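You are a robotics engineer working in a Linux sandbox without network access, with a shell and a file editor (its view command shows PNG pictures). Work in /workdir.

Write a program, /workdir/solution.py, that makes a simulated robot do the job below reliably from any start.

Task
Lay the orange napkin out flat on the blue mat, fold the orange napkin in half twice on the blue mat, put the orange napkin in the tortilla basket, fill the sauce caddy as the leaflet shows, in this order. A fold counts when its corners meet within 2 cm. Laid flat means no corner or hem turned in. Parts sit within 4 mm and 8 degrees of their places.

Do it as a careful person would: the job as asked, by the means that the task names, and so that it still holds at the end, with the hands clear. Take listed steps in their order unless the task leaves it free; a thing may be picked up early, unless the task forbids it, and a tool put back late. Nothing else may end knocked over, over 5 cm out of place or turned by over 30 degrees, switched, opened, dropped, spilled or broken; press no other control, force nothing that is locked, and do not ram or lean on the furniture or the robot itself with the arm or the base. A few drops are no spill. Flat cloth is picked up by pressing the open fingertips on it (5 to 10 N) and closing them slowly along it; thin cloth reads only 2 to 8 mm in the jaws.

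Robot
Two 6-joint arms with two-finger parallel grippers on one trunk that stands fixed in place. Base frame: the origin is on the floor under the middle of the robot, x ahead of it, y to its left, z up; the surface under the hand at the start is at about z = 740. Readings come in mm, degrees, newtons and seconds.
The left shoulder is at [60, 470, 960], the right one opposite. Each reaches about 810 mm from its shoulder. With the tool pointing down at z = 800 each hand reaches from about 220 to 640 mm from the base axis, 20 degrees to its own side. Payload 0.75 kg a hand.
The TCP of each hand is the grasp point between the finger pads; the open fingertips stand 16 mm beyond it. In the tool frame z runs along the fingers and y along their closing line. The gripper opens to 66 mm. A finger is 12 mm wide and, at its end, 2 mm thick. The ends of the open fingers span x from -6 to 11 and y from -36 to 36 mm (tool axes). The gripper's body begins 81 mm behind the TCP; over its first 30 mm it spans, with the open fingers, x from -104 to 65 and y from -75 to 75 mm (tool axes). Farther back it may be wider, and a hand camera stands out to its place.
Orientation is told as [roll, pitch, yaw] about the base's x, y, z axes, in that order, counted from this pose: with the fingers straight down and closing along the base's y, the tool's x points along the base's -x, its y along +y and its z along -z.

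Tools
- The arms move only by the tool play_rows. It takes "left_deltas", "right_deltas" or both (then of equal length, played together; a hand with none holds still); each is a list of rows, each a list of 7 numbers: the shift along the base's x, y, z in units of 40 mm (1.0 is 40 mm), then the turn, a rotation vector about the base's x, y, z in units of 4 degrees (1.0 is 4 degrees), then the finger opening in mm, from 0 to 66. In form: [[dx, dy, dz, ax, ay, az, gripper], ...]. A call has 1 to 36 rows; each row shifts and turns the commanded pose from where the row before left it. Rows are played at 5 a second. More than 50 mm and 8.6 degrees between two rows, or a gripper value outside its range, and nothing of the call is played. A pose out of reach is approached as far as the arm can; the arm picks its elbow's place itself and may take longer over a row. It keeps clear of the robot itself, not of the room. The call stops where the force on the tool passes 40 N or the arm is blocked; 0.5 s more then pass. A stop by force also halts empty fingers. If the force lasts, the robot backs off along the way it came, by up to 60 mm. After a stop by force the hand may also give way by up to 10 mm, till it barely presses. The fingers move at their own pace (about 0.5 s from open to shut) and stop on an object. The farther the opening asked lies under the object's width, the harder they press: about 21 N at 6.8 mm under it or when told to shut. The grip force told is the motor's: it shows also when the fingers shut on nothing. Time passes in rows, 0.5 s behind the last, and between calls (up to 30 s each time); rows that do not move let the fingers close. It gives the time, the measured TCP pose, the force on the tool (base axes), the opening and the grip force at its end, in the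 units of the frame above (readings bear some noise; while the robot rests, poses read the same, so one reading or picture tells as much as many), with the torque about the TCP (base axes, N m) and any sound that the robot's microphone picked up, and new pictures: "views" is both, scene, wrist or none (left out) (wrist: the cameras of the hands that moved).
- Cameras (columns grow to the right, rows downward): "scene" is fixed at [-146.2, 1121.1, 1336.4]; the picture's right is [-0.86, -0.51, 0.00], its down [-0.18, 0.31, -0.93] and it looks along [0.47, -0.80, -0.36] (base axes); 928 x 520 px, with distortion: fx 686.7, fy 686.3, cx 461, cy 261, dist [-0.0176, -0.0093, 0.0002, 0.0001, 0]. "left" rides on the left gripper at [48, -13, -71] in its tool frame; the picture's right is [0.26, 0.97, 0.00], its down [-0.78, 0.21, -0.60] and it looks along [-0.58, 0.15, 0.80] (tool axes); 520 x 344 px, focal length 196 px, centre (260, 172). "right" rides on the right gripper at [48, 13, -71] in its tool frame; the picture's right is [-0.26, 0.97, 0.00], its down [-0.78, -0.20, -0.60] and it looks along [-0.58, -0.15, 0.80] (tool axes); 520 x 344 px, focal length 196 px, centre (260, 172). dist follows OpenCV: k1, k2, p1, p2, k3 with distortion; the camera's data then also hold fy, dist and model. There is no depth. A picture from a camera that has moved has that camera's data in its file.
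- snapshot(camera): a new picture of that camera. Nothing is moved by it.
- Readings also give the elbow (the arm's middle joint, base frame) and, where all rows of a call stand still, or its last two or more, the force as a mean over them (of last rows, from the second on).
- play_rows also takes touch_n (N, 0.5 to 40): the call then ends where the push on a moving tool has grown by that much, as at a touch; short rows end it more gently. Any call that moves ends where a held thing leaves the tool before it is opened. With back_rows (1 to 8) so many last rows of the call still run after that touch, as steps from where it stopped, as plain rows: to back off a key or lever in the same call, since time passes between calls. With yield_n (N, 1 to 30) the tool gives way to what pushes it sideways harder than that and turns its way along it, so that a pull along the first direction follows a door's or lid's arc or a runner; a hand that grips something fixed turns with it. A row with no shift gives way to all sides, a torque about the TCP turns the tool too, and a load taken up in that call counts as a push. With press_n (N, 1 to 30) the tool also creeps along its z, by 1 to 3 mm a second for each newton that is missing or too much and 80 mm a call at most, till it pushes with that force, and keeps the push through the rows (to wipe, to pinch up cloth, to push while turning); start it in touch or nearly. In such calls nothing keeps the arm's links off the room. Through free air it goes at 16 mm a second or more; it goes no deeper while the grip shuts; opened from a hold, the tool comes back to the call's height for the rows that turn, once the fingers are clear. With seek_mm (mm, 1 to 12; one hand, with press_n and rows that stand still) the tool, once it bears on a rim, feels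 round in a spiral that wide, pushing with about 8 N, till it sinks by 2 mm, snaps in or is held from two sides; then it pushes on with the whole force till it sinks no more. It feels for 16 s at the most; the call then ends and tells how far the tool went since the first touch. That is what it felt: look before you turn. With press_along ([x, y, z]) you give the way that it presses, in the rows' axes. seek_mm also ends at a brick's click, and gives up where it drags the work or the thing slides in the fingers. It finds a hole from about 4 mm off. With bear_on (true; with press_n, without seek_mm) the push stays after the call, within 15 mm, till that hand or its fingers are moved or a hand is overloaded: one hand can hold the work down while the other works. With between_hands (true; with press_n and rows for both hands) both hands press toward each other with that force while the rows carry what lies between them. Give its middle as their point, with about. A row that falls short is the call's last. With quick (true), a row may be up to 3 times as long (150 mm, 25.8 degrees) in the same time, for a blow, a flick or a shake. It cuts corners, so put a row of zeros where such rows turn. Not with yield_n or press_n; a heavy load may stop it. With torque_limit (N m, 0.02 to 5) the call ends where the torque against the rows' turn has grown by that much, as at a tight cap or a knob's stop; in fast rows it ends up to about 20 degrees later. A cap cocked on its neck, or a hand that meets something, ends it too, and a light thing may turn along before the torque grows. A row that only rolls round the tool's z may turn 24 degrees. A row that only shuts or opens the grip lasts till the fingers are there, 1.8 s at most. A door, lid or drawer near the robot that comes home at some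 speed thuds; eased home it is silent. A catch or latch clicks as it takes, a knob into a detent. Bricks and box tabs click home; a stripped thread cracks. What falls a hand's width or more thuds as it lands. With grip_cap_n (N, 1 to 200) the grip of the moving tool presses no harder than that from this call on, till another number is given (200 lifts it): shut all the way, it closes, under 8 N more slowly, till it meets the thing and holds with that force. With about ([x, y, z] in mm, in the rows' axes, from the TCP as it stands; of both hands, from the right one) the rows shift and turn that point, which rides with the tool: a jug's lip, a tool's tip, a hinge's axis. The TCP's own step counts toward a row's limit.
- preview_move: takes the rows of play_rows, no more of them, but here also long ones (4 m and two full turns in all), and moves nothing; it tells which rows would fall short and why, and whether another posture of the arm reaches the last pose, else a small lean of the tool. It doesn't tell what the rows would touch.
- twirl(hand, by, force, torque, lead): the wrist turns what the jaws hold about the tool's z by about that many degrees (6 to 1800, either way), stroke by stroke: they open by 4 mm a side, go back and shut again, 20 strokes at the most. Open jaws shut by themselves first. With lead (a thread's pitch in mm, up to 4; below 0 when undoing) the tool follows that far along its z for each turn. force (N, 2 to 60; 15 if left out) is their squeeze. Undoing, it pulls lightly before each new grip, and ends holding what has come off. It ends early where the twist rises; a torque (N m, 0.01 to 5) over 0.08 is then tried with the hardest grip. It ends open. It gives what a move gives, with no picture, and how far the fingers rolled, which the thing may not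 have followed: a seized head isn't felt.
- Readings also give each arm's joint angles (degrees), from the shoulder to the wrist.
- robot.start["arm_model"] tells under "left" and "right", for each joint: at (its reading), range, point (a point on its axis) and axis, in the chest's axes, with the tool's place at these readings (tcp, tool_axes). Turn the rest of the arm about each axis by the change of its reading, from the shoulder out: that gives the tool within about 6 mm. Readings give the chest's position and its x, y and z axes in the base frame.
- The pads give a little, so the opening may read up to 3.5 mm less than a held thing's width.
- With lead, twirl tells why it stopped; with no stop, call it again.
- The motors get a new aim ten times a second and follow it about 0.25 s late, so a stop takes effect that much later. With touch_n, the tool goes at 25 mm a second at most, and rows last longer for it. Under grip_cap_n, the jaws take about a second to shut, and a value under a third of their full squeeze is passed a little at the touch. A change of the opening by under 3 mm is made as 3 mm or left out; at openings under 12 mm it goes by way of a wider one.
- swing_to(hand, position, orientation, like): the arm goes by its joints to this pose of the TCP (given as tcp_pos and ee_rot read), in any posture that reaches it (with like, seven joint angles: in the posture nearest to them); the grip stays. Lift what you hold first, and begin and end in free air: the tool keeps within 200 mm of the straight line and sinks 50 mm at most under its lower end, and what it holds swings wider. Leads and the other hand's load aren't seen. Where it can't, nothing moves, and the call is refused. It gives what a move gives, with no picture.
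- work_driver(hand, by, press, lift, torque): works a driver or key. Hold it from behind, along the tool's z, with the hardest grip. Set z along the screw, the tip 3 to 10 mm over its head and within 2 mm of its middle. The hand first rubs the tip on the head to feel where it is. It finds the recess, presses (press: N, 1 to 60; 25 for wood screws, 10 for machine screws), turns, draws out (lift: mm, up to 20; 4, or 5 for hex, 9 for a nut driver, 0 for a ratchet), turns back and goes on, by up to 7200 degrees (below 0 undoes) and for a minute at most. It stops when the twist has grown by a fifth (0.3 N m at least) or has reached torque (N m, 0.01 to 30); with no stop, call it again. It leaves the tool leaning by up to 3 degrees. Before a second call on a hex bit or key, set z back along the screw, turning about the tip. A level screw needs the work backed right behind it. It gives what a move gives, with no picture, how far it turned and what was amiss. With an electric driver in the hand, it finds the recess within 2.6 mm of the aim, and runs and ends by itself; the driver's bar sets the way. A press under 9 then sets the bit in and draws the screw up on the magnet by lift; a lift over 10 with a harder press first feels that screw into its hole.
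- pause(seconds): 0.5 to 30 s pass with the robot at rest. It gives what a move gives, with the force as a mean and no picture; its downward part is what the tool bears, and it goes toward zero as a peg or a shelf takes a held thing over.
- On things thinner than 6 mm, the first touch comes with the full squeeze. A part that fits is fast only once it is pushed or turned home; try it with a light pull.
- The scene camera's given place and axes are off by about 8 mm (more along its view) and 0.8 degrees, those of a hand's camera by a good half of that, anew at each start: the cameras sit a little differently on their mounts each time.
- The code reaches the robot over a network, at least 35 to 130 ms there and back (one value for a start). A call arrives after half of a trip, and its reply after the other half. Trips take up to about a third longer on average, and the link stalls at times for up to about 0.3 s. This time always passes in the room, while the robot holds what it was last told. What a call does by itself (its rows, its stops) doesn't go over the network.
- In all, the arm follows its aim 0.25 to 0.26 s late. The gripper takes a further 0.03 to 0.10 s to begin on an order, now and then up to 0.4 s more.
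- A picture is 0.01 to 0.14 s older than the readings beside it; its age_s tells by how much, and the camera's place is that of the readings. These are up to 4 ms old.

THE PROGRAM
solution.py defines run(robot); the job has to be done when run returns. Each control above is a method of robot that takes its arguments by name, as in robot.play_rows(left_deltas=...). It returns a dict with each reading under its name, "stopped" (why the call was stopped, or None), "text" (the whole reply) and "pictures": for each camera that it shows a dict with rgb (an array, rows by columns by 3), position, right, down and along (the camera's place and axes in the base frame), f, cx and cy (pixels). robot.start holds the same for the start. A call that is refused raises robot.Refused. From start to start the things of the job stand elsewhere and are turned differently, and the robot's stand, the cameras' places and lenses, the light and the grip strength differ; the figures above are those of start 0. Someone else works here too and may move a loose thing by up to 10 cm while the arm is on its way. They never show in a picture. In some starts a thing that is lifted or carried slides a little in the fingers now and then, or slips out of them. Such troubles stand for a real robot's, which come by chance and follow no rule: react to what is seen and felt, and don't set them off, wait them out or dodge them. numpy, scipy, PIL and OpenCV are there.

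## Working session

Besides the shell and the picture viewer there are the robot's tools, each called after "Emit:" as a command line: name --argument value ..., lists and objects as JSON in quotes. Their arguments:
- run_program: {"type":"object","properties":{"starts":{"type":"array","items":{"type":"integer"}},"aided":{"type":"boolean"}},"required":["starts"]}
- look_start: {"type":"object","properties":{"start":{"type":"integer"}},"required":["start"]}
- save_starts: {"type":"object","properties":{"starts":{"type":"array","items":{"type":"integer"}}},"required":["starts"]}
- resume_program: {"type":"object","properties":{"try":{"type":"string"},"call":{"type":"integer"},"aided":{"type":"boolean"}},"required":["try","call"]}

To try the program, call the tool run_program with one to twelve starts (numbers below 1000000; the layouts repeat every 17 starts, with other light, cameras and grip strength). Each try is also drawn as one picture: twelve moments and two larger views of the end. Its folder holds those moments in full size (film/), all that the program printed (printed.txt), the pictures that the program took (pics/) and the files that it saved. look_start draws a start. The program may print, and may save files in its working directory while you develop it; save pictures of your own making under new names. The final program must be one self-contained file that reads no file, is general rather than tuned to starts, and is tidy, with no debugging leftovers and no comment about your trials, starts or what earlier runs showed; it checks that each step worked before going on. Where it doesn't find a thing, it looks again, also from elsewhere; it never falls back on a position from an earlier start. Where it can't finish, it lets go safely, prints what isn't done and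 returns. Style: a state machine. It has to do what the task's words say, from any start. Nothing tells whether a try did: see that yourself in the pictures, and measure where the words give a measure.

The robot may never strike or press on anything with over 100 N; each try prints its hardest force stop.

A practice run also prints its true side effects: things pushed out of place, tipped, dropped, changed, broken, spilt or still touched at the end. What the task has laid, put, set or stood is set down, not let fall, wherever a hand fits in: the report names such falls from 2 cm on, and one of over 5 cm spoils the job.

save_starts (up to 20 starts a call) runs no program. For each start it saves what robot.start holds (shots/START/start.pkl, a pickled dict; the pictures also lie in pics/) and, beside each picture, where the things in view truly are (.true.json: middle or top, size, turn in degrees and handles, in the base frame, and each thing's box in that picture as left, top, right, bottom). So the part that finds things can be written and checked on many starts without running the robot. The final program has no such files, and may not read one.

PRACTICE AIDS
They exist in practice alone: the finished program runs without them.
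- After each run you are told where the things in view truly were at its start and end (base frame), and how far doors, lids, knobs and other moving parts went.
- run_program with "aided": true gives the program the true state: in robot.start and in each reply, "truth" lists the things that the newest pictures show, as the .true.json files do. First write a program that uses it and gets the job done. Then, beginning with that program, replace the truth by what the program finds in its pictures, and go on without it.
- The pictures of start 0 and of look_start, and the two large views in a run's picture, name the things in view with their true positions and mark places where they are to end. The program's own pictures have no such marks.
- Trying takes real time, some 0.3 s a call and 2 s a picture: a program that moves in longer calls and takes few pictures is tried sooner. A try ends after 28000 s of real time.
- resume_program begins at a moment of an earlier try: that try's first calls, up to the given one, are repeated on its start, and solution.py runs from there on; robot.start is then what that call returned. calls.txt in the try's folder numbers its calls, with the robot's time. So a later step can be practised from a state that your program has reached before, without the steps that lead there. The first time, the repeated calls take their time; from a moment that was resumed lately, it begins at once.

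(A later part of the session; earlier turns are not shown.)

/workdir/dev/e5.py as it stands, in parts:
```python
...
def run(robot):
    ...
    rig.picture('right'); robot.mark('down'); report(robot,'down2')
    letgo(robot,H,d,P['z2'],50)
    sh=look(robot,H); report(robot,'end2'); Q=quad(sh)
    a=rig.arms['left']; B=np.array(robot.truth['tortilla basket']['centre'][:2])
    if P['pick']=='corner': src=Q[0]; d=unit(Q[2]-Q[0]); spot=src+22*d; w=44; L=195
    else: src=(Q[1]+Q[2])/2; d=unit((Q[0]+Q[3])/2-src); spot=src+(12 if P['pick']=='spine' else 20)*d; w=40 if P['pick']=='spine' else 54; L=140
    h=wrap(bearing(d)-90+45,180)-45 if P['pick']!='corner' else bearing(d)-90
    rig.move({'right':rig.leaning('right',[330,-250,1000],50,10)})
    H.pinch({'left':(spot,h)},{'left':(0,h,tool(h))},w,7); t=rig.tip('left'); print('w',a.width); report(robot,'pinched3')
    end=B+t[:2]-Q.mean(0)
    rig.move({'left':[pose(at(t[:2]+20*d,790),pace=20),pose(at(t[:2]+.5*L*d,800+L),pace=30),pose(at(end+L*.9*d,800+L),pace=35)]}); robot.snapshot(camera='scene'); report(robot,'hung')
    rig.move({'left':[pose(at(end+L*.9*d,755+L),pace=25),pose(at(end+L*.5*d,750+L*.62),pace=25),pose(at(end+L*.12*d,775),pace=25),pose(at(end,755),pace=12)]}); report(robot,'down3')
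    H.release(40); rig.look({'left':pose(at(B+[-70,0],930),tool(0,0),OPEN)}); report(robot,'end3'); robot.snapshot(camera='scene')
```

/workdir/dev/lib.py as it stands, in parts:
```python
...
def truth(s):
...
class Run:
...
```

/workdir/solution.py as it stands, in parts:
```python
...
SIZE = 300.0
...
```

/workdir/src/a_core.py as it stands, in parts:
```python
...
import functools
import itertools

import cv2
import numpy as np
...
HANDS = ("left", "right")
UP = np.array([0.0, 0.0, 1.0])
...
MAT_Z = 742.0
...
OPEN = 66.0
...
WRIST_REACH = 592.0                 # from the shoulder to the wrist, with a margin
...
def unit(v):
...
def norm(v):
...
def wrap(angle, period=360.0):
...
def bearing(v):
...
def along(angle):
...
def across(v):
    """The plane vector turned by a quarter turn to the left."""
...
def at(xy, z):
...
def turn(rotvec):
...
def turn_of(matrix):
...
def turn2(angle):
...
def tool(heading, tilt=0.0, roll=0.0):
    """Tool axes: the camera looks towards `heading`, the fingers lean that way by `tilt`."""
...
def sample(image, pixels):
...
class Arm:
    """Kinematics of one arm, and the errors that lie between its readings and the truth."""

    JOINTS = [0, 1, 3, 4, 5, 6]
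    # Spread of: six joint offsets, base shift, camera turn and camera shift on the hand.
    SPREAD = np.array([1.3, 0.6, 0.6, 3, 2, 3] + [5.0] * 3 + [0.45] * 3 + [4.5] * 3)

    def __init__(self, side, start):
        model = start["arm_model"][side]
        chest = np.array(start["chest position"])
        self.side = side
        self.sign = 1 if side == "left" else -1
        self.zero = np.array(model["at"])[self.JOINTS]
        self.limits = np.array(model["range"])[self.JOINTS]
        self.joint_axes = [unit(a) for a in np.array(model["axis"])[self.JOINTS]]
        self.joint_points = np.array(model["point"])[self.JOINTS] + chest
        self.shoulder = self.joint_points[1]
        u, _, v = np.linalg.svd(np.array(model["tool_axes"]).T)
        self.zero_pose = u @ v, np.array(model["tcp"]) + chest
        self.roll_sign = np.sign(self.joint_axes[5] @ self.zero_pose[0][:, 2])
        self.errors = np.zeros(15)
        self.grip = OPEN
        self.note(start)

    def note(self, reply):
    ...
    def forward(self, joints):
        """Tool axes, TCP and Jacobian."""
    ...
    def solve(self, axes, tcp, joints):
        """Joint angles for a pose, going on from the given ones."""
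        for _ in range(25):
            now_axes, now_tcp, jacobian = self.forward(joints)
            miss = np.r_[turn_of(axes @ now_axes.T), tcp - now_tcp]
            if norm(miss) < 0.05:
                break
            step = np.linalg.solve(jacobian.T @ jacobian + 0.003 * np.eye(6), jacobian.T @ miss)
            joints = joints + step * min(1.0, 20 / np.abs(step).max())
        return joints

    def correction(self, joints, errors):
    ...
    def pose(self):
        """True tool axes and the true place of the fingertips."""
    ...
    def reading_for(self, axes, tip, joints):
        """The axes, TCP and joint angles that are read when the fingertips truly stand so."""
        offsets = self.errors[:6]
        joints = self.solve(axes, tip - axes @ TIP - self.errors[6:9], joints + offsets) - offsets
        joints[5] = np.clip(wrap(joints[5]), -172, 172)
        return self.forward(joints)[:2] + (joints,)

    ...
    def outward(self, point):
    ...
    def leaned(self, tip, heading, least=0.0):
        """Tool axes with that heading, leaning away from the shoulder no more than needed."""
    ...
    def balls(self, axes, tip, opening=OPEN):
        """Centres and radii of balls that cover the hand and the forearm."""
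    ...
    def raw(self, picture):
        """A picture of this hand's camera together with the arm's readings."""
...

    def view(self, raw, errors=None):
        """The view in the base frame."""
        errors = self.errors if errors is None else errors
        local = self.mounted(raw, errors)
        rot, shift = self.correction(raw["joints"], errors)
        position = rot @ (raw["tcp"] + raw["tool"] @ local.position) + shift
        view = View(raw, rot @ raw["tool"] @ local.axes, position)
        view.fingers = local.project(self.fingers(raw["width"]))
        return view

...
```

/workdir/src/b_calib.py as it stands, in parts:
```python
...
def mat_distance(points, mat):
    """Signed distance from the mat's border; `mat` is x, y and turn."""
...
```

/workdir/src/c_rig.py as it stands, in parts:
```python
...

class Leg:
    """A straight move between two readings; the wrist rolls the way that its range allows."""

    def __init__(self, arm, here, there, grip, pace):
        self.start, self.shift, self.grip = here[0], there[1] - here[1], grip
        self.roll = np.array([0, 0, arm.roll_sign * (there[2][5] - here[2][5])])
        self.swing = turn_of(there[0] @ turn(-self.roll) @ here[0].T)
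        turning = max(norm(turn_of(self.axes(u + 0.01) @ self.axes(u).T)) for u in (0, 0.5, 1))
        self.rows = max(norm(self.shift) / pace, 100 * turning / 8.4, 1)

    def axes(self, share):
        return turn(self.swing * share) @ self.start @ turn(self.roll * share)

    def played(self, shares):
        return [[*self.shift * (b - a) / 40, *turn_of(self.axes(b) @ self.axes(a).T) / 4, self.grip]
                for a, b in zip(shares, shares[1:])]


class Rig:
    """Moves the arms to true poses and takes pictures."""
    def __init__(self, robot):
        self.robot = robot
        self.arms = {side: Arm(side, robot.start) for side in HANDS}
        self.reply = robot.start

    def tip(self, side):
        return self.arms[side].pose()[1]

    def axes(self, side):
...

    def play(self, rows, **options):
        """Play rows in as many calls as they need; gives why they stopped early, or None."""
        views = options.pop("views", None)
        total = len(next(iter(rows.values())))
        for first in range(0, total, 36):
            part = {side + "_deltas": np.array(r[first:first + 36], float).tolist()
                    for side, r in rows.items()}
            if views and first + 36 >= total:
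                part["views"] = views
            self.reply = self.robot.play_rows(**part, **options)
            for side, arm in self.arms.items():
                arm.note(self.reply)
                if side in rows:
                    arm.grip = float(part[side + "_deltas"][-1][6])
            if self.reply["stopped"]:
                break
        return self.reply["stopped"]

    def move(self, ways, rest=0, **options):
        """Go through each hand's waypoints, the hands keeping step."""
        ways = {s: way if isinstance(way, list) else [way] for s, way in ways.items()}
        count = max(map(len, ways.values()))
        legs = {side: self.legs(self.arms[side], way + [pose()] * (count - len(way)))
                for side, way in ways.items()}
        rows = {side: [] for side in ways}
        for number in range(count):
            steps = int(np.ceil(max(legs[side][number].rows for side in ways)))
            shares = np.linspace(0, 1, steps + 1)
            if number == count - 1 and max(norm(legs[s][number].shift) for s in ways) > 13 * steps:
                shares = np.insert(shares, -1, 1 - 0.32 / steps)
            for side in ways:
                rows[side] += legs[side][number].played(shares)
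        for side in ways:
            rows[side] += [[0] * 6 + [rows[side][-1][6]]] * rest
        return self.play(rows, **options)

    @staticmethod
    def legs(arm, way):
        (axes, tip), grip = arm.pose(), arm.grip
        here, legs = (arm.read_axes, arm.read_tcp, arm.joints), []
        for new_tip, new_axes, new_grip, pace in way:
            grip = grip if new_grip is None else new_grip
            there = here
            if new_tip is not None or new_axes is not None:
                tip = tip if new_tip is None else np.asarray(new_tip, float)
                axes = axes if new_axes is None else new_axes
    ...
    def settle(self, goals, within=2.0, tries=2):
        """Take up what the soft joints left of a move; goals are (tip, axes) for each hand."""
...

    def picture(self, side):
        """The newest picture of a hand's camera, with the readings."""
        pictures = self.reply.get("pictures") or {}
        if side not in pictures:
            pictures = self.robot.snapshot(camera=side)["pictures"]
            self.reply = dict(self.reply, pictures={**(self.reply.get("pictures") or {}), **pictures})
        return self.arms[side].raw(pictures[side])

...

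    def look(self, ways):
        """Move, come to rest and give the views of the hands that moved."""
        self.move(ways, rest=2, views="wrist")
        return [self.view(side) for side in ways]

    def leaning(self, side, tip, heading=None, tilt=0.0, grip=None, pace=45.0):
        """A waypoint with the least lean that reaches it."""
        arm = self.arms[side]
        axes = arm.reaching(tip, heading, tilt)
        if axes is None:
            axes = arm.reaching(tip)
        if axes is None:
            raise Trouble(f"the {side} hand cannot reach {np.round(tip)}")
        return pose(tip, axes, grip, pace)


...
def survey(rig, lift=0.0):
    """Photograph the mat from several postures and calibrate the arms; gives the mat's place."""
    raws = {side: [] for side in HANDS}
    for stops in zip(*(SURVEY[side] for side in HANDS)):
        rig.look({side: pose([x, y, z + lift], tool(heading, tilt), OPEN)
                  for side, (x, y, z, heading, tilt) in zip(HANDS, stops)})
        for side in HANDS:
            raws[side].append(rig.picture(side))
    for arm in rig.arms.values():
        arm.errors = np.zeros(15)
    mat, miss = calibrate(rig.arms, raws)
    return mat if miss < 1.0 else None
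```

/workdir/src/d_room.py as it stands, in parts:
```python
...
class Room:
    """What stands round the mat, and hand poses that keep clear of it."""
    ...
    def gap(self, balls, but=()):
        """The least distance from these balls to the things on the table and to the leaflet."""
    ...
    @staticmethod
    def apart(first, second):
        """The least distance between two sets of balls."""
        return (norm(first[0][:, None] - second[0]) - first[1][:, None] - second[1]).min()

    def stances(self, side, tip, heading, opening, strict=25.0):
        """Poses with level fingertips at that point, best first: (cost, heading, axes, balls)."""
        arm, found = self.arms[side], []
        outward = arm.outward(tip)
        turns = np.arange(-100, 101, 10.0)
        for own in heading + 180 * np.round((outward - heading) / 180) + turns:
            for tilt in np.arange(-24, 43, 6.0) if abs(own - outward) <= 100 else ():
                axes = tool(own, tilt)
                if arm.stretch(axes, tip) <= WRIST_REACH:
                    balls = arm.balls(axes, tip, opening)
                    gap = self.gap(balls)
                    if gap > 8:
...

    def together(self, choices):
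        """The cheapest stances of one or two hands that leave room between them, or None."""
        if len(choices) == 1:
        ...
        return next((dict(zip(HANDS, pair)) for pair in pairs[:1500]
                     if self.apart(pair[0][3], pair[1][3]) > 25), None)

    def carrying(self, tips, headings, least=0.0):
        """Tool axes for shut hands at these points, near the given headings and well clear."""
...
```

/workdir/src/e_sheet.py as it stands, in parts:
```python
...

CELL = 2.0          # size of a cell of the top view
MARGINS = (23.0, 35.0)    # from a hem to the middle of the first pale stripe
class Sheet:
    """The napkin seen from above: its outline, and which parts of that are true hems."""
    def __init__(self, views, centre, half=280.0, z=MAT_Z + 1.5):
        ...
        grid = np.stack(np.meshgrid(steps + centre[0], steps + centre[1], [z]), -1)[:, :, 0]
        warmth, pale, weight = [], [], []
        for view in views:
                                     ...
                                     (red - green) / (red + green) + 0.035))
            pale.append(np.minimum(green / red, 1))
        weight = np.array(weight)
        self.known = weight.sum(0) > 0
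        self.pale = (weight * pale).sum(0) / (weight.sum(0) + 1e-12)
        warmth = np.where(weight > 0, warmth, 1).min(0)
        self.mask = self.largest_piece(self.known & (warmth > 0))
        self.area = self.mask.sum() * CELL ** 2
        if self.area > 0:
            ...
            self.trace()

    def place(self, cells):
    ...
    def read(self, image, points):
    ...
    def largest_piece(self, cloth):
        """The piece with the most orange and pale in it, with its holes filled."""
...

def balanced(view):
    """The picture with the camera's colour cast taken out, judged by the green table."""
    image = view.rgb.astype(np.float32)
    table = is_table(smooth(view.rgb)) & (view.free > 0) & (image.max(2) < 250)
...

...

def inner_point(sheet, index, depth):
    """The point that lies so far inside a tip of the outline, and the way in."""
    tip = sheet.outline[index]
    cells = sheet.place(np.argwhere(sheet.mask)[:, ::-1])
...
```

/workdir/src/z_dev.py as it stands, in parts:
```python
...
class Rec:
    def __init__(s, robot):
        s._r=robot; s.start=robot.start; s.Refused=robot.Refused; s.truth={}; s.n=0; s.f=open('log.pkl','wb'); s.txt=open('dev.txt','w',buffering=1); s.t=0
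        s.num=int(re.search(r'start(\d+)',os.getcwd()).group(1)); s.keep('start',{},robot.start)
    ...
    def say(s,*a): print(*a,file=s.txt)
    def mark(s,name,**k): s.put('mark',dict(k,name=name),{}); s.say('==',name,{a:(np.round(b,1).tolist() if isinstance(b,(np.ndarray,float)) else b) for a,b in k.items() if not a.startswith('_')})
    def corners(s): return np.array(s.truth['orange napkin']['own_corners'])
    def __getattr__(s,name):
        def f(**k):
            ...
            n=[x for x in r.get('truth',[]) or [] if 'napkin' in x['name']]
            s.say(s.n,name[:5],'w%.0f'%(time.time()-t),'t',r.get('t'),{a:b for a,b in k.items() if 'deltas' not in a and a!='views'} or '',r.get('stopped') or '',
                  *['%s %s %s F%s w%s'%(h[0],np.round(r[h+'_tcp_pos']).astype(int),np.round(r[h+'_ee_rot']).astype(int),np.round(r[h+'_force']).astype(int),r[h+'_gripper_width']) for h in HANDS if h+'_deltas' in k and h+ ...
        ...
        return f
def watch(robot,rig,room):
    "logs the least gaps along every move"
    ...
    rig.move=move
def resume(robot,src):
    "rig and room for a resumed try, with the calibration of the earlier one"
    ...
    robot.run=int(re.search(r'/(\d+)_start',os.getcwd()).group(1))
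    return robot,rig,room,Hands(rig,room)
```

```bash
cd /workdir; python3 - <<'EOF'
import re
p='src/a_core.py'; s=open(p).read()
s=s.replace("import itertools\n","import itertools\nimport re\n")
s=s.replace("""    SPREAD = np.array([1.3, 0.6, 0.6, 3, 2, 3] + [5.0] * 3 + [0.45] * 3 + [4.5] * 3)
""","""    SPREAD = np.array([1.3, 0.6, 0.6, 3, 2, 3] + [5.0] * 3 + [0.45] * 3 + [4.5] * 3)
    PLAY = np.array([0.3, 0.5, 0.38, 0.18, 0.15, 0.35])    # how far friction holds each joint back
""")
s=s.replace("""        self.errors = np.zeros(15)
        self.grip = OPEN""","""        self.errors = np.zeros(15)
        self.lag = np.zeros(6)
        self.grip = OPEN""")
s=s.replace("""            step = np.linalg.solve(jacobian.T @ jacobian + 0.003 * np.eye(6), jacobian.T @ miss)
            joints = joints + step * min(1.0, 20 / np.abs(step).max())
        return joints
""","""            joints = joints + self.joint_step(jacobian, miss)
        return joints

    @staticmethod
    def joint_step(jacobian, motion):
        step = np.linalg.solve(jacobian.T @ jacobian + 0.003 * np.eye(6), jacobian.T @ motion)
        return step * min(1.0, 20 / (np.abs(step).max() + 1e-9))

    def leading(self, rows):
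        \"\"\"The rows, with each joint led by its play, so that the tool does not trail them.\"\"\"
        joints, led = self.joints, []
        for row in rows:
            motion = np.r_[4 * np.array(row[3:6]), 40 * np.array(row[:3])]
            jacobian = self.forward(joints)[2]
            step = self.joint_step(jacobian, motion)
            joints = joints + step
            extra = np.clip(self.lag + 6 * step, -self.PLAY, self.PLAY) - self.lag
            for share in (1, 0.5, 0.25, 0):
                whole = motion + jacobian @ (share * extra)
                if norm(whole[:3]) < 8.55 and norm(whole[3:]) < 49.8:
                    break
            self.lag = self.lag + share * extra
            led.append([*whole[3:] / 40, *whole[:3] / 4, row[6]])
        return led
""")
s=s.replace("np.clip(wrap(joints[5]), -172, 172)","np.clip(wrap(joints[5]), -166, 166)")
open(p,'w').write(s)

p='src/c_rig.py'; s=open(p).read()
a=s.index("    def play(self"); b=s.index("    @staticmethod\n    def legs")
s=s[:a]+'''    def play(self, rows, **options):
        """Play rows in as many calls as they need; gives the number of a row that fell short."""
        views = options.pop("views", None)
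        total = len(next(iter(rows.values())))
        for first in range(0, total, 36):
            part = {side + "_deltas": np.array(r[first:first + 36], float).tolist()
                    for side, r in rows.items()}
            if views and first + 36 >= total:
                part["views"] = views
            self.reply = self.robot.play_rows(**part, **options)
            self.stopped = self.reply["stopped"]
            for side, arm in self.arms.items():
                arm.note(self.reply)
                if side in rows:
                    arm.grip = float(part[side + "_deltas"][-1][6])
                    arm.lag *= not (self.stopped or "press_n" in options)
            short = re.search(r"out of reach.*?row (\\d+)", self.reply["text"])
            if self.stopped or short:
                return first + int(short.group(1)) if short and not self.stopped else None
        return None

    def move(self, ways, rest=0, **options):
        """Go through each hand's waypoints, the hands keeping step; true unless stopped."""
        ways = in_step(ways)
        count = len(next(iter(ways.values())))
        legs = {side: self.legs(self.arms[side], way) for side, way in ways.items()}
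        rows, ends = {side: [] for side in ways}, []
        for number in range(count):
            steps = int(np.ceil(max(legs[side][number].rows for side in ways)))
            shares = np.linspace(0, 1, steps + 1)
            if number == count - 1 and max(norm(legs[s][number].shift) for s in ways) > 13 * steps:
                shares = np.insert(shares, -1, 1 - 0.32 / steps)
            for side in ways:
                rows[side] += legs[side][number].played(shares)
            ends.append(len(rows[side]))
        for side in ways:
            rows[side] = self.arms[side].leading(rows[side]) + [[0] * 6 + [rows[side][-1][6]]] * rest
        short = self.play(rows, **options)
        # A row that falls short ends its call: go on from there, but not for ever.
        if short and short < ends[-1] and self.patience > 0:
            self.patience -= 1
            done = np.searchsorted(ends, short, side="right")
            self.move({side: way[done:] for side, way in ways.items()}, rest, **options)
            self.patience += 1
        return not self.stopped

'''+s[b:]
s=s.replace('''        self.reply = robot.start

''','''        self.reply = robot.start
        self.stopped = None
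        self.patience = 3

''',1)
s=s.replace('''class Leg:''','''def in_step(ways):
    """The hands' ways as lists of equal length."""
    ways = {side: way if isinstance(way, list) else [way] for side, way in ways.items()}
    count = max(map(len, ways.values()))
    return {side: way + [pose()] * (count - len(way)) for side, way in ways.items()}


class Leg:''')
a=s.index("    def look(self"); b=s.index("    def leaning(")
s=s[:a]+'''    def closest(self, *turns):
        """How close the arms come to each other over these moves."""
        poses, least = {side: arm.pose() for side, arm in self.arms.items()}, np.inf
        for ways in map(in_step, turns):
            for stops in zip(*ways.values()):
                goals = dict(poses)
                for side, (tip, axes, _, _) in zip(ways, stops):
                    goals[side] = (poses[side][0] if axes is None else axes,
                                   poses[side][1] if tip is None else np.asarray(tip))
                for share in np.linspace(0.2, 1, 5):
                    least = min(least, apart(*(self.arms[side].balls(
                        turn(share * turn_of(goals[side][0] @ axes.T)) @ axes,
                        tip + share * (goals[side][1] - tip)) for side, (axes, tip) in poses.items())))
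                poses = goals
        return least

    def travel(self, ways, **options):
        """Move through free air: both hands at once, or in turn if they would come too close."""
        plans = [[ways]]
        if len(ways) == 2:
            plans += [[{side: ways[side]} for side in order] for order in (HANDS, HANDS[::-1])]
        turns = max(plans, key=lambda plan: min(self.closest(*plan) + 8 * (len(plan) == 1), 40))
        return all([self.move(ways, **options) for ways in turns])

    def look(self, ways):
        """Move, come to rest and give the views of the hands that moved."""
        self.travel(ways, rest=2)
        return [self.view(side) for side in ways]

'''+s[b:]
a=s.index("    def picture(self"); b=s.index("    def view(self")
s=s[:a]+'''    def picture(self, side):
        """A new picture of a hand's camera, with the readings."""
        return self.arms[side].raw(self.robot.snapshot(camera=side)["pictures"][side])

'''+s[b:]
s=s.replace('''        views = options.pop("views", None)
''','').replace('''            if views and first + 36 >= total:
                part["views"] = views
''','')
s=s.replace('''        rig.look({side: pose([x, y, z + lift], tool(heading, tilt), OPEN)
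                  for side, (x, y, z, heading, tilt) in zip(HANDS, stops)})''','''        rig.move({side: pose([x, y, z + lift], tool(heading, tilt), OPEN)
                  for side, (x, y, z, heading, tilt) in zip(HANDS, stops)}, rest=2)''')
s=s.replace('''def in_step(ways):''','''def apart(first, second):
    """The least distance between two sets of balls."""
    return (norm(first[0][:, None] - second[0]) - first[1][:, None] - second[1]).min()


def in_step(ways):''')
open(p,'w').write(s)

p='src/d_room.py'; s=open(p).read()
a=s.index("    @staticmethod\n    def apart"); b=s.index("    def stances")
s=s[:a]+s[b:]
s=s.replace("self.apart(","apart(")
open(p,'w').write(s)

p='src/e_sheet.py'; s=open(p).read()
s=s.replace("warmth, pale, weight = [], [], []","warmth, pale, straw, weight = [], [], [], []")
s=s.replace("""            pale.append(np.minimum(green / red, 1))
""","""            pale.append(np.minimum(green / red, 1))
            straw.append((green - blue > 0.52 * (red - blue)) & (green > 1.28 * blue) & (red > green)
                         & (sample(view.rgb[..., 0], pixels) < 248) & (weight[-1] > 0))
""")
s=s.replace("""        self.mask = self.largest_piece(self.known & (warmth > 0))
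""","""        basket = cv2.morphologyEx(np.any(straw, 0).astype(np.uint8), cv2.MORPH_OPEN, np.ones((9, 9)))
        self.mask = self.largest_piece(self.known & (warmth > 0) & ~cv2.dilate(basket, np.ones((5, 5))).astype(bool))
""")
s=s.replace('''

def balanced(view):''','''
    def hem_between(self, first, second):
        """The length of true hem on a nearly straight stretch of outline between two tips."""
        count, length = len(self.outline), 0.0
        for a, b in ((first, second), (second, first)):
            stretch = np.arange(a, a + (b - a) % count) % count
            if len(stretch) * CELL < 1.15 * norm(self.outline[a] - self.outline[b]):
                length = max(length, self.hem[stretch].sum() * CELL)
        return length

    def cornerness(self, tip):
        """How much a tip of the outline looks like one of the napkin's own corners."""
        low, high = sorted(self.hem[(tip + way * np.arange(8, 26)) % len(self.hem)].mean()
                           for way in (-1, 1))
        square = abs(self.bend[tip] - 88) < 30
        return (0.6 * low + 0.4 * high) * square + 0.3 * min(self.bend[tip] / 90, 1.2)

    def inside(self, tip, depth):
        """The point that lies so far inside a tip of the outline, and the way in."""
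        point = self.outline[tip]
        cells = self.place(np.argwhere(self.mask)[:, ::-1])
        inward = unit(cells[norm(cells - point) < 45].mean(0) - point)
        return point + depth * inward, inward

    @functools.cached_property
    def corners(self):
        """Where the straight sides meet: near left, near right, far right, far left."""
        axes = turn2(wrap(cv2.minAreaRect(np.float32(self.outline))[2], 90))
        corners = []
        for signs in np.array([[-1, 1], [-1, -1], [1, -1], [1, 1]]):
            points = self.outline @ axes * signs
            corner = points[points.sum(1).argmax()].copy()
            for axis in (0, 1, 0, 1):
                back = corner[1 - axis] - points[:, 1 - axis]
                side = points[(back > 14) & (back < 60) & (points[:, axis] > corner[axis] - 45), axis]
                corner[axis] = np.median(side) if len(side) else corner[axis]
            corners.append(axes @ (corner * signs))
        return np.array(corners)

    def sides(self):
        """Lengths of the near, right, far and left side."""
        return norm(np.roll(self.corners, -1, 0) - self.corners)

    def blunt(self):
        """How far the outline stays away from each corner."""
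        return norm(self.outline - self.corners[:, None]).min(1)

    def hemmed(self):
        """For each half of each side, the share that is true hem."""
        ends = np.linspace(self.corners, np.roll(self.corners, -1, 0), 22, axis=1)[:, 2:-2]
        nearest = norm(self.outline - ends[..., None, :]).argmin(-1)
        return self.hem[nearest].reshape(8, -1).mean(1)

    def is_flat(self):
        return (self.area > 0.89 * SIZE ** 2 and np.abs(self.sides() - SIZE + 6).max() < 20
                and self.blunt().max() < 14 and self.hemmed().min() > 0.5)


def balanced(view):''')
s=s[:s.index("\n\ndef inner_point")]
s=s.replace("CELL = 2.0          # size","SIZE = 300.0              # of the napkin\nCELL = 2.0                # size")
open(p,'w').write(s)
EOF
cat > src/f_cloth.py <<'EOF'


# ---------------------------------------------------------------- handling cloth

CREEP = 3.0    # a hand slides so far outward as it starts to press


class Grab:
    """Where and how a hand pinches cloth; with `inward`, the finger on the cloth stands still."""

    def __init__(self, point, heading, opening, inward=None, strict=35.0):
        self.point, self.heading, self.opening = np.asarray(point), heading, opening
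        self.inward, self.strict = inward, strict

    @classmethod
    def at_edge(cls, point, inward, reach=25.0):
        """One finger beside the cloth pushes its edge up against the other, `reach` inside it."""
        opening = reach + 8
        return cls(point + (reach - opening / 2) * inward, bearing(inward) + 90, opening, inward, 8.0)


class Hands:
    """Pinching, carrying and laying down cloth with one hand or both."""

    def __init__(self, rig, room):
        self.rig, self.room = rig, room
        self.headings = {}    # of the hands that hold cloth

    def tips(self):
        return {side: self.rig.tip(side) for side in self.headings}

    def survey(self):
        """Both hands rise over the mat; gives their views."""
        x, y = self.room.mat[:2]
        ways = {}
        for side, arm in self.rig.arms.items():
            tip, axes = at([x - 55, y + 15 + 175 * arm.sign], 1020), tool(-100 * arm.sign, 4)
            tip[:2] -= max(arm.stretch(axes, tip) - WRIST_REACH, 0) * 1.4 * along(arm.outward(tip))
            ways[side] = [self.raised(side), pose(tip, axes, OPEN)]
        return self.rig.look(ways)

    def raised(self, side, z=890.0):
        """A waypoint straight over the hand."""
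        axes, tip = self.rig.arms[side].pose()
        return pose() if tip[2] > z - 15 else self.over(side, tip, axes, z)

    def over(self, side, tip, axes, z, grip=None):
        """A waypoint over that pose, leaning further if it is out of reach."""
        arm, tip = self.rig.arms[side], at(tip, z)
        while arm.stretch(axes, tip) > WRIST_REACH and axes[2, 2] < -0.3:
            axes = turn(at(-across(along(arm.outward(tip))), 0) * 2) @ axes
        return pose(tip, axes, grip)

    def parked(self, side):
        """The way of an idle hand to where it hinders nothing."""
        sign = self.rig.arms[side].sign
        return [self.raised(side), pose([340, 330 * sign, 1010], tool(-65 * sign, 5), OPEN)]

    def approach(self, goals, grips):
        """Bring hands to just over their (tip, axes) goals, an idle one out of the way."""
        ways = {side: self.parked(side) for side in HANDS}
        for side, (tip, axes) in goals.items():
            ways[side] = [self.raised(side), self.over(side, tip, axes, 885, grips[side]),
                          pose(tip + 45 * UP, axes), pose(tip + 18 * UP, pace=20)]
        self.rig.travel(ways)

    def plan(self, grabs):
        """Stances for {hand: Grab}, or None if there are none."""
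        return self.room.together({
            side: self.room.stances(side, at(grab.point, MAT_Z), grab.heading, grab.opening, grab.strict)
            for side, grab in grabs.items()})

    def pinch(self, grabs, stances, force=6.0, z=MAT_Z):
        """Press the open fingertips on the cloth and close them; true if all hands hold it."""
        rig = self.rig
        goals = {side: (at(grab.point - CREEP * along(rig.arms[side].outward(grab.point)), z),
                        stances[side][2]) for side, grab in grabs.items()}
        self.approach(goals, {side: grab.opening for side, grab in grabs.items()})
        rig.move({side: pose(tip + 5 * UP, axes, pace=7) for side, (tip, axes) in goals.items()})
        shares = [1] * 4 + [0.8, 0.6, 0.4, 0.2, 0, 0, 0]
        for _ in range(3):
            rig.play({side: self.closing(side, grab, shares) for side, grab in grabs.items()},
                     press_n=force, press_along=[0, 0, -1])
            widest = max(rig.arms[side].width / grab.opening for side, grab in grabs.items())
            if not rig.stopped or widest < 0.2:
                break
            shares = list(np.arange(widest, 0, -0.2)) + [0, 0, 0]
        self.headings = {side: stances[side][1] for side in goals}
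        return self.holding()

    def closing(self, side, grab, shares):
        """Rows that close the fingers by these shares of their opening, in an unbroken motion."""
        inward = np.zeros(2) if grab.inward is None else grab.inward
        rows = [[*inward * grab.opening * (before - share) / 80, 0, 0, 0, 0, grab.opening * share]
                for before, share in zip([shares[0]] + shares, shares)]
        rows = np.array(self.rig.arms[side].leading(rows))
        rows[:, 0] += 0.008 * (-1) ** np.arange(len(rows))
        return rows

    def holding(self):
        return all(self.rig.arms[side].width > 0.4 for side in self.headings)

    def forget_empty(self):
        """Hands that have lost the cloth move out of the way."""
        for side in list(self.headings):
            if self.rig.arms[side].width <= 0.4:
                del self.headings[side]
                self.rig.move({side: self.parked(side)})

    def carry(self, path, **options):
        """Take the held cloth through ({hand: point}, pace) waypoints; true if it is still held."""
        ways = {side: [] for side in self.headings}
        for tips, pace in path:
            axes = self.room.carrying(tips, self.headings)
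            for side in ways:
                ways[side].append(pose(tips[side], axes[side], pace=pace))
        return self.rig.move(ways, **options) and self.holding()

    def shake(self, step, times=2):
        swings = [0.5] + [-1, 1] * times
        swings[-1] = 0.5
        rows = [[*np.multiply(step, swing) / 40, 0, 0, 0, 0] for swing in swings] + [[0] * 7] * 2
        self.rig.play({side: rows for side in self.headings}, quick=True)

    def release(self, opening=36.0):
        """Open where the hands are, then draw them up."""
        if self.headings:
            self.rig.move({side: [pose(grip=opening), pose(tip + 6 * UP, pace=6),
                                  pose(tip + 40 * UP, pace=20)] for side, tip in self.tips().items()})
        self.headings = {}

    def brush_off(self, outward, length=38.0, height=8.0):
        """Open, and brush the pinched edge down flat on the way out."""
        ways = {}
        for side, tip in self.tips().items():
            low, end = at(tip, MAT_Z + height), at(tip[:2] + length * outward, MAT_Z + height)
            ways[side] = [pose(low, grip=30, pace=6), pose(), pose(end, pace=12),
                          pose(end + at(8 * outward, 35), pace=25)]
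        self.rig.move(ways)
        self.headings = {}

    def stroke(self, lines, height):
        """Draw the backs of the shut fingers along {hand: (from, to)}, so high over the mat."""
        grabs = {side: Grab(start, bearing(end - start) + 90, 0, strict=15)
                 for side, (start, end) in lines.items()}
        stances = self.plan(grabs)
        if stances is None:
            return False
        goals = {side: (at(start, MAT_Z + height), stances[side][2]) for side, (start, _) in lines.items()}
        self.approach(goals, dict.fromkeys(lines, 0))
        self.rig.move({side: [pose(*goals[side], pace=7), pose(at(end, MAT_Z + height), pace=7), pose()]
                       for side, (_, end) in lines.items()})
        self.rig.move({side: [pose(self.rig.tip(side) + at(8 * unit(start - end), 3), pace=9),
                              pose(self.rig.tip(side) + at(14 * unit(start - end), 40), pace=25)]
                       for side, (start, end) in lines.items()})
        return True
EOF
cat > src/g_napkin.py <<'EOF'


# ---------------------------------------------------------------- spreading and folding

class Napkin:
    """The steps that spread the napkin, fold it and put it away."""

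    def __init__(self, rig, room):
        self.rig, self.room, self.hands = rig, room, Hands(rig, room)
        self.home = room.mat[:2] + [-22, 26]    # the middle of the spread napkin
        self.missed = []                        # points where a pinch got nothing

    def on_mat(self):
        return Sheet(self.hands.survey(), self.room.mat, half=300)

    def beside_mat(self, x, y):
        """The napkin as seen from over that part of the table."""
        side = "left" if y > self.room.mat[1] else "right"
        ways = {s: self.hands.parked(s) for s in HANDS}
        heading = self.rig.arms[side].outward([x, y])
        tip = at(np.array([x, y]) - 150 * along(heading), 985)
        ways[side][1] = self.rig.leaning(side, tip, heading, -10, OPEN)
        self.rig.travel(ways, rest=2)
        return Sheet([self.rig.view(side)], [x, y], half=220, z=MAT_Z + 8)

    def shunned(self, point):
        return sum(norm(point - other) < 30 for other in self.missed)

    def well_placed(self, sheet):
        near_left, near_right, far_right, far_left = sheet.corners
        skew = bearing(far_left + far_right - near_left - near_right)
        return (abs(skew) < 12 and np.all(np.abs(sheet.corners.mean(0) - self.home) < [40, 30])
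                and mat_distance(sheet.corners, self.room.mat).max() < 0)

    def try_pinch(self, grabs, stances):
        """Pinch and lift a little; lets go again unless every hand holds cloth."""
        hands = self.hands
        if hands.pinch(grabs, stances):
            self.rig.move({side: pose(tip + 25 * UP, pace=13) for side, tip in hands.tips().items()})
        if hands.holding():
            return True
        self.missed += [grab.point for side, grab in grabs.items() if self.rig.arms[side].width <= 0.4]
        self.rig.move({side: pose(at(tip, MAT_Z + 8), pace=13) for side, tip in hands.tips().items()})
        hands.release()
        return False

    # ------------------------------------------------------------ spreading

    def draw_out(self, sheet, depth=26.0):
        """Lift the napkin by one tip and draw it out across the mat."""
        order = sorted(sheet.tips, key=lambda tip: 70 * self.shunned(sheet.inside(tip, depth)[0])
                       - norm(sheet.outline[tip] - sheet.middle) - 80 * sheet.cornerness(tip))
        for tip in order:
            point, inward = sheet.inside(tip, depth)
            side = "left" if point[1] > self.room.mat[1] - 20 else "right"
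            grabs = {side: Grab(point, bearing(inward), 42, strict=45)}
            stances = self.hands.plan(grabs)
            if stances:
                note('one', side=side, xy=point)
                if self.try_pinch(grabs, stances):
                    self.hands.carry([({side: at(self.rig.tip(side), 900)}, 45)])
                    self.trail(side)
                return True
        return False

    def trail(self, side):
        """Let the napkin hang from one hand, then trail it onto the mat."""
        hands, sign = self.hands, self.rig.arms[side].sign
        hands.headings[side] = -45 * sign
        first, last = self.room.mat[:2] + [-170, -90 * sign], self.room.mat[:2] + [125, 140 * sign]
        if hands.carry([({side: at(self.room.mat[:2] + [0, 150 * sign], 1170)}, 45)]):
            hands.carry([({side: at(first + share * (last - first), z)}, 42)
                         for share, z in ((0, 1170), (0.15, 1090), (0.6, 900), (1, MAT_Z + 10))])
        hands.release()

    def pairs(self, sheet):
        """Pairs of tips, those first that are most like two corners with a hem between them."""
        ranked = []
        for pair in itertools.combinations(sheet.tips, 2):
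            span = sheet.outline[pair[0]] - sheet.outline[pair[1]]
            length, hem = norm(span), sheet.hem_between(*pair)
            if length > 130:
                score = hem + 0.3 * min(length, SIZE) - 1.5 * max(length - SIZE - 10, 0)
                score += 50 * abs(span[1]) / length + sum(
                    100 * sheet.cornerness(tip) - 60 * self.shunned(sheet.outline[tip]) for tip in pair)
                ranked.append((-score, pair, hem))
        return [entry[1:] for entry in sorted(ranked)[:8]]

    def grabs_for(self, sheet, pair, hem):
        """Ways to take two tips, one in each hand: (grabs, turn that squares them, penalty)."""
        for tips in (pair, pair[::-1]):
            left, right = sheet.outline[list(tips)]
            leftward = unit(left - right)
            swing = wrap(90 - bearing(leftward))
            if abs(swing) > 112:
                continue
            inner = [sheet.inside(tip, 27) for tip in tips]
            yield {side: Grab(point, bearing(inward), 36)
                   for side, (point, inward) in zip(HANDS, inner)}, swing, 3.0
            if hem > 0.6 * norm(left - right) and min(sheet.bend[list(tips)]) > 55:
                inward = across(leftward) * np.sign(across(leftward) @ (sheet.middle - left))
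                edges = [sheet.outline[norm(sheet.outline - point + 8 * inward).argmin()]
                         for point in (left - 14 * leftward, right + 14 * leftward)]
                yield {side: Grab.at_edge(edge, inward) for side, edge in zip(HANDS, edges)}, swing, 0.0

    def spread(self, sheet):
        """Take two tips, let the napkin hang taut between them and lay it out."""
        for pair, hem in self.pairs(sheet):
            options = []
            for grabs, swing, penalty in self.grabs_for(sheet, pair, hem):
                stances = self.hands.plan(grabs)
                if stances:
                    cost = sum(stance[0] for stance in stances.values()) + (swing / 70) ** 2 + penalty
                    options.append((cost, grabs, stances, swing))
            if options:
                cost, grabs, stances, swing = min(options, key=lambda option: option[0])
                middle = (grabs["left"].point + grabs["right"].point) / 2
                way = 1 if (turn2(swing) @ (sheet.middle - middle))[0] < 0 or hem < 180 or not OPT['noflip'] else -1
                note('two', a=grabs['left'].point, b=grabs['right'].point, hem=hem, psi=swing, cost=cost, edge=grabs['left'].inward is not None, way=way)
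                if self.try_pinch(grabs, stances):
                    self.lay_out(swing, grabs["left"].inward is not None, way)
                return True
        return False

    def lay_out(self, swing, by_edge, way):
        rig, hands = self.rig, self.hands
        tips = hands.tips()
        half = norm(tips["left"] - tips["right"]) / 2

        def both(x, z):
            return {side: at(self.home + [x, arm.sign * half], z) for side, arm in rig.arms.items()}

        end = way * (SIZE / 2 - 25)
        half = min(half, 135) - 10
        held = hands.carry([({side: at(tip, 860) for side, tip in tips.items()}, 45)])
        for side in HANDS:
            hands.headings[side] += swing
        held = held and hands.carry([(both(-100 if way > 0 else 80, 1110), 45)])
        if held:
            half = self.draw_taut() - 4
            note('taut', span=2 * half + 8)
            if OPT['shake']:
                hands.shake([0, 0, 60])
            held = hands.holding() and hands.carry(
                ([(both(end - 400, 1110), 45), (both(end - 205, 932), 40)] if way > 0 else
                 [(both(end + 335, 1050), 45), (both(end + 170, 895), 40)])
                + [(both(end - way * 40, 778), 40), (both(end, MAT_Z + 9), 20)])
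        note('down')
        if held and by_edge:
            hands.brush_off(np.array([way, 0.0]))
        elif held:
            hands.release()
        else:
            self.after_slip()

    def after_slip(self):
        """Bring down what is still held."""
        self.hands.forget_empty()
        if len(self.hands.headings) == 1 and self.hands.tips().popitem()[1][2] > MAT_Z + 50:
            self.trail(*self.hands.headings)
        elif self.hands.headings:
            self.hands.carry([({side: at(tip, MAT_Z + 10) for side, tip in self.hands.tips().items()}, 30)])
            self.hands.release()

    def draw_taut(self):
        """The hands part until they feel the pull; gives half their distance."""
        rig = self.rig
        rig.move({side: pose(rig.tip(side) + [0, 4 * arm.sign, 0], pace=4) for side, arm in rig.arms.items()})
        steps = int((160 - norm(rig.tip("left") - rig.tip("right")) / 2) / 5)
        if steps > 0:
            rig.play({side: [[0, arm.sign / 8, 0, 0, 0, 0, 0]] * steps for side, arm in rig.arms.items()},
                     touch_n=4)
        return norm(rig.tip("left") - rig.tip("right")) / 2

    # ------------------------------------------------------------ folding

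    def turn_over(self, grabs, goals, heights):
        """Pinch edges and carry them in an arc to the goals; true if they are still held there."""
        rig, hands = self.rig, self.hands
        stances = hands.plan(grabs)
        if stances is None or not hands.pinch(grabs, stances):
            hands.release()
            return False
        note('pinched', a=next(iter(grabs.values())).point)
        starts = {side: tip[:2] for side, tip in hands.tips().items()}
        ways = {side: [] for side in grabs}
        for side, grab in grabs.items():
            sideways = across(grab.inward)
            goal = goals[side] + sideways * (sideways @ (starts[side] - grab.point))
            for share, height in zip((0.06, 0.3, 0.55, 0.85, 1), heights):
                tip = at(starts[side] + share * (goal - starts[side]), MAT_Z + height)
                axes = rig.arms[side].leaned(tip, stances[side][1])
                ways[side].append(pose(tip, axes, pace=15 if share in (0.06, 1) else 28))
        rig.move(ways)
        if not hands.holding() or rig.stopped:
            self.after_slip()
            return False
        rig.settle({side: way[-1][:2] for side, way in ways.items()}, tries=1)
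        note('over')
        return True

    def fold_first(self, flat):
        """Both hands bring the far hem onto the near one."""
        near_left, near_right, far_right, far_left = flat
        inward = unit(near_left + near_right - far_left - far_right)
        near, far = unit(near_left - near_right), unit(far_left - far_right)
        half = norm(far_left - far_right) / 2 - 12
        grabs, goals = {}, {}
        for side, arm in self.rig.arms.items():
            grabs[side] = Grab.at_edge((far_left + far_right) / 2 + arm.sign * half * far, inward)
            goals[side] = (near_left + near_right) / 2 + arm.sign * half * near - 16 * inward
        if not self.turn_over(grabs, goals, (22, 80, 95, 52, 10)):
            return False
        self.hands.brush_off(inward)
        return True

    def fold_second(self, halved):
        """The right hand brings the right edge onto the left one."""
        near_left, near_right, far_right, far_left = halved
        start, end = (near_right + far_right) / 2, (near_left + far_left) / 2
        inward = unit(end - start)
        grabs = {"right": Grab.at_edge(start, inward, OPT['reach2'])}
        if not self.turn_over(grabs, {"right": end - (OPT['reach2'] - 13) * inward}, (20, 55, 65, 40, 12)):
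            return False
        self.hands.brush_off(inward, 52, 9)
        return True

    def jog(self, sheet, jobs, beyond):
        """Push protruding layers back; jobs are {hand: (point on the lowest layer's edge, inward)}."""
        lines = {}
        for side, (point, inward) in jobs.items():
            offsets = sheet.outline - point
            near = (np.abs(offsets @ across(inward)) < 15) & (np.abs(offsets @ inward) < 50)
            outermost = (offsets[near] @ inward).min(initial=0)
            lines[side] = point + (outermost - 12) * inward, point + (beyond - 2) * inward
        return self.hands.stroke(lines, -1.0)

    # ------------------------------------------------------------ putting away

    def put_away(self, sheet, basket):
        """Lift the folded napkin and trail it into the basket; basket is x, y and turn."""
        rig, hands = self.rig, self.hands
        near_left, near_right, far_right, far_left = sheet.corners
        middle = sheet.corners.mean(0)
        if OPT['pick'] == 'nip':
            inward = unit(middle - near_left)
            grab, length = Grab(near_left + 21 * inward, bearing(inward), 58, strict=10), 190
        else:
            inward = unit(middle - (near_right + far_right) / 2)
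            grab, length = Grab.at_edge((near_right + far_right) / 2, inward, 26), 125
        stances = hands.plan({"left": grab})
        if stances is None or not hands.pinch({"left": grab}, stances):
            hands.release()
            return False
        note('pinched3')
        tip = rig.tip("left")[:2]
        swing = wrap(basket[2] - bearing(far_left + far_right - near_left - near_right), 90)
        end, back = basket[:2] + turn2(swing) @ (tip - middle), turn2(swing) @ inward
        heading = stances["left"][1]
        path = [(tip + 15 * inward, 40, 0, 15), (tip + 0.6 * length * inward, length + 5, 0, 30),
                (tip + 0.6 * length * inward, length + 60, 0, 30),
                (end + (length + 90) * back, length + 60, 1, 35), (end + (length + 75) * back, length - 10, 1, 30),
                (end + 0.55 * length * back, 0.5 * length, 1, 25), (end + 0.15 * length * back, 32, 1, 22),
                (end, 13, 1, 12)]
        way = []
        for point, height, share, pace in path:
            point = at(point, MAT_Z + height)
            way.append(pose(point, rig.arms["left"].leaned(point, heading + share * swing), pace=pace))
        rig.move({"left": way[:4]})
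        note('hung')
        rig.move({"left": way[4:]})
        held = hands.holding()
        note('down3')
        hands.release(40)
        return held
EOF
python3 - <<'EOF'
p='/workdir/src/z_dev.py'; s=open(p).read()
a=s.index("def watch("); b=s.index("def resume(")
s=s[:a]+'''def note(name,**k): REC.mark(name,**k)
def watch(robot,rig,room):
    "logs the least gaps along every move"
    old=rig.move
    def move(ways,*a,**k):
        W=in_step(ways); P={s:x.pose() for s,x in rig.arms.items()}; gr=999; ga=rig.closest(ways)
        for n in range(max(map(len,W.values()))):
            Q=dict(P)
            for s,w in W.items(): Q[s]=(P[s][0] if w[n][1] is None else w[n][1],P[s][1] if w[n][0] is None else np.array(w[n][0],float))
            for u in np.linspace(0,1,7)[1:]:
                for s in W: gr=min(gr,room.gap(rig.arms[s].balls(turn(turn_of(Q[s][0]@P[s][0].T)*u)@P[s][0],P[s][1]+(Q[s][1]-P[s][1])*u,40),getattr(room,'but',())))
            P=Q
        if ga<15 or gr<3: robot.say('   !! gap arms %.0f room %.0f'%(ga,gr))
        r=old(ways,*a,**k)
        e={s[0]:np.round(rig.tip(s)-P[s][1],1).tolist() for s in W if norm(rig.tip(s)-P[s][1])>4}
        if e: robot.say('   miss',e)
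        return r
    rig.move=move
'''+s[b:]
s=s.replace("s._r=robot;","globals()['REC']=s; s._r=robot;")
s=s.replace("r.get('stopped') or '',","r.get('stopped') or '',*re.findall(r'(\\w+) hand out of reach.*?\\((.*?;.*?)\\)',r.get('text','')),")
s=s.replace("return robot,rig,room,Hands(rig,room)","return robot,rig,room")
s=s.replace("""if not a.startswith('_')})""","""if not a.startswith('_')},s.state())
    def state(s):
        n=s.truth.get('orange napkin')
        if not n: return ''
        c=np.array(n['own_corners']); D=norm(c[:,None,:2]-c[None,:,:2])
        return 'C%s P%s o%s'%(str(c.astype(int).tolist()).replace(' ',''),str(np.sort(D[np.triu_indices(4,1)]).round().astype(int).tolist()).replace(' ',''),n['lies_open'])""")
open(p,'w').write(s)
EOF
cat > dev/e6.py <<'EOF'
def begin(robot):
    robot=Rec(robot); rig=Rig(robot)
    mat=survey(rig); robot.mark('cal',mat=mat,_arms={h:a.errors for h,a in rig.arms.items()})
    room=Room(rig.arms,mat); watch(robot,rig,room)
    for k,t in robot.truth.items():
        if 'bottle' in k or 'shaker' in k: room.posts[k]=(*t['centre'][:2],18,t['foot_top_z'][1])
    return robot,rig,room
def look(N,name='look'):
    sh=N.on_mat()
    if sh.area: note(name,area=sh.area/900,sides=sh.sides(),blunt=sh.blunt(),hem=sh.hemmed(),flat=bool(sh.is_flat()),placed=bool(N.well_placed(sh)),_q=sh.corners)
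    return sh
def run(robot):
    global OPT
    robot,rig,room=begin(robot); v=robot.num; N=Napkin(rig,room)
    OPT=dict(noflip=v%2,shake=v//2%2,reach2=(26,31,36)[v%3],pick=('nip','spine')[v//4%2]); print(OPT)
    sh=None
    for k in range(8):
        if k: sh=look(N)
        if not k or not sh.area:
            sh=N.beside_mat(630,310); note('heap',area=sh.area/900)
            N.draw_out(sh); continue
        if sh.is_flat() and N.well_placed(sh): break
        if k==7 or robot.t>230: print('not flat'); return
        N.spread(sh) or N.draw_out(sh)
    print('flat after',k,robot.t,robot.state()); flat=sh.corners
    if not N.fold_first(flat): print('fold 1 failed'); return
    sh=look(N,'f1'); print('fold1',robot.state())
    inw=unit(flat[2]+flat[3]-flat[0]-flat[1]); lw=unit(flat[0]-flat[1])
    N.jog(sh,{'left':(flat[0]-25*lw,inw),'right':(flat[1]+25*lw,inw)},5)
    sh=look(N,'f1j'); print('jog1',robot.state()); half=sh.corners
    if not N.fold_second(half): print('fold 2 failed'); return
    print('w2',[l for l in open('dev.txt') if ' play' in l][-2].split(' C ')[0][-6:])
    sh=look(N,'f2'); print('fold2',robot.state())
    N.jog(sh,{'left':(half[0]+25*inw,-lw)},6); note('jogy')
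    N.jog(sh,{'left':(half[0]-30*lw,inw)},6)
    sh=look(N,'f2j'); print('jog2',robot.state())
    B=robot.truth['tortilla basket']; B=np.array([*B['centre'][:2],B['yaw']])
    ok=N.put_away(sh,B); sh=N.beside_mat(*B[:2]); note('end'); print('away',ok,robot.state())
EOF
dev/build.sh dev/e6.py; cat dev/fake.py; python3 - <<'EOF'
exec(open('/workdir/dev/lib.py').read())
for s in (0,3,6,8,9,11):
    r=Run(f'005_start{s}')
    for n in r.at('look'):
        sh=Sheet([r.view(n,h) for h in HANDS],r.mat)
        if sh.area>70000: print(s,n,round(sh.area/900),sh.sides(),sh.blunt(),sh.hemmed(),sh.is_flat(),norm(sh.corners[:,None]-r.corners[n][:,:2]).min(1))
EOF
```

```text
1390 solution.py
"a kinematic stand-in that only checks that the code runs"
exec(open('/workdir/dev/lib.py').read())
0 47 85 [246.3 274.2 291.5 290.1] [13.8  3.9  7.   1.3] [0.8 0.7 0.4 1.  1.  1.  1.  1. ] False [15.2 14.8 18.6 12.5]
0 58 84 [386.8 346.2 254.9 336.8] [20.3  0.7  1.2  0.1] [0.  0.  0.3 0.  0.4 0.6 0.4 0. ] False [137.6  80.6   5.7  11.9]
3 42 78 [243.2 270.6 283.3 273.8] [7.6 3.9 4.7 4.9] [1.  1.  1.  1.  0.  0.2 0.6 0.9] False [53.   3.2 11.4 31.9]
3 49 85 [286.7 270.3 284.5 262.6] [2.5 0.7 4.8 4.5] [1.  1.  1.  1.  0.  0.  0.9 1. ] False [ 3.4  6.  15.  33.7]
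6 36 91 [289.9 284.9 285.4 280.1] [ 0.3 13.7  2.3  9.3] [1.  0.9 1.  1.  1.  1.  1.  1. ] True [ 4.9 14.7  3.9 15.3]
6 47 94 [295.5 286.4 285.3 280.1] [3.8 8.4 0.9 4.4] [0.8 1.  1.  1.  1.  1.  1.  1. ] True [14.1  8.9  1.9 15.7]
8 39 95 [285.1 289.9 293.2 292.6] [1.6 9.  3.9 0.8] [1.  0.8 1.  1.  1.  1.  1.  1. ] True [3.5 7.9 9.  6.9]
9 36 84 [276.4 270.3 250.5 292.7] [2.2 5.3 6.4 2.2] [1.  1.  1.  0.6 0.1 1.  0.7 1. ] False [ 6.  10.9 18.9  4.2]
11 51 87 [295.8 261.7 276.3 278.4] [4.4 3.4 7.2 4.6] [1.  1.  1.  1.  0.2 1.  1.  1. ] False [ 4.7  2.5 35.5 12.9]
```

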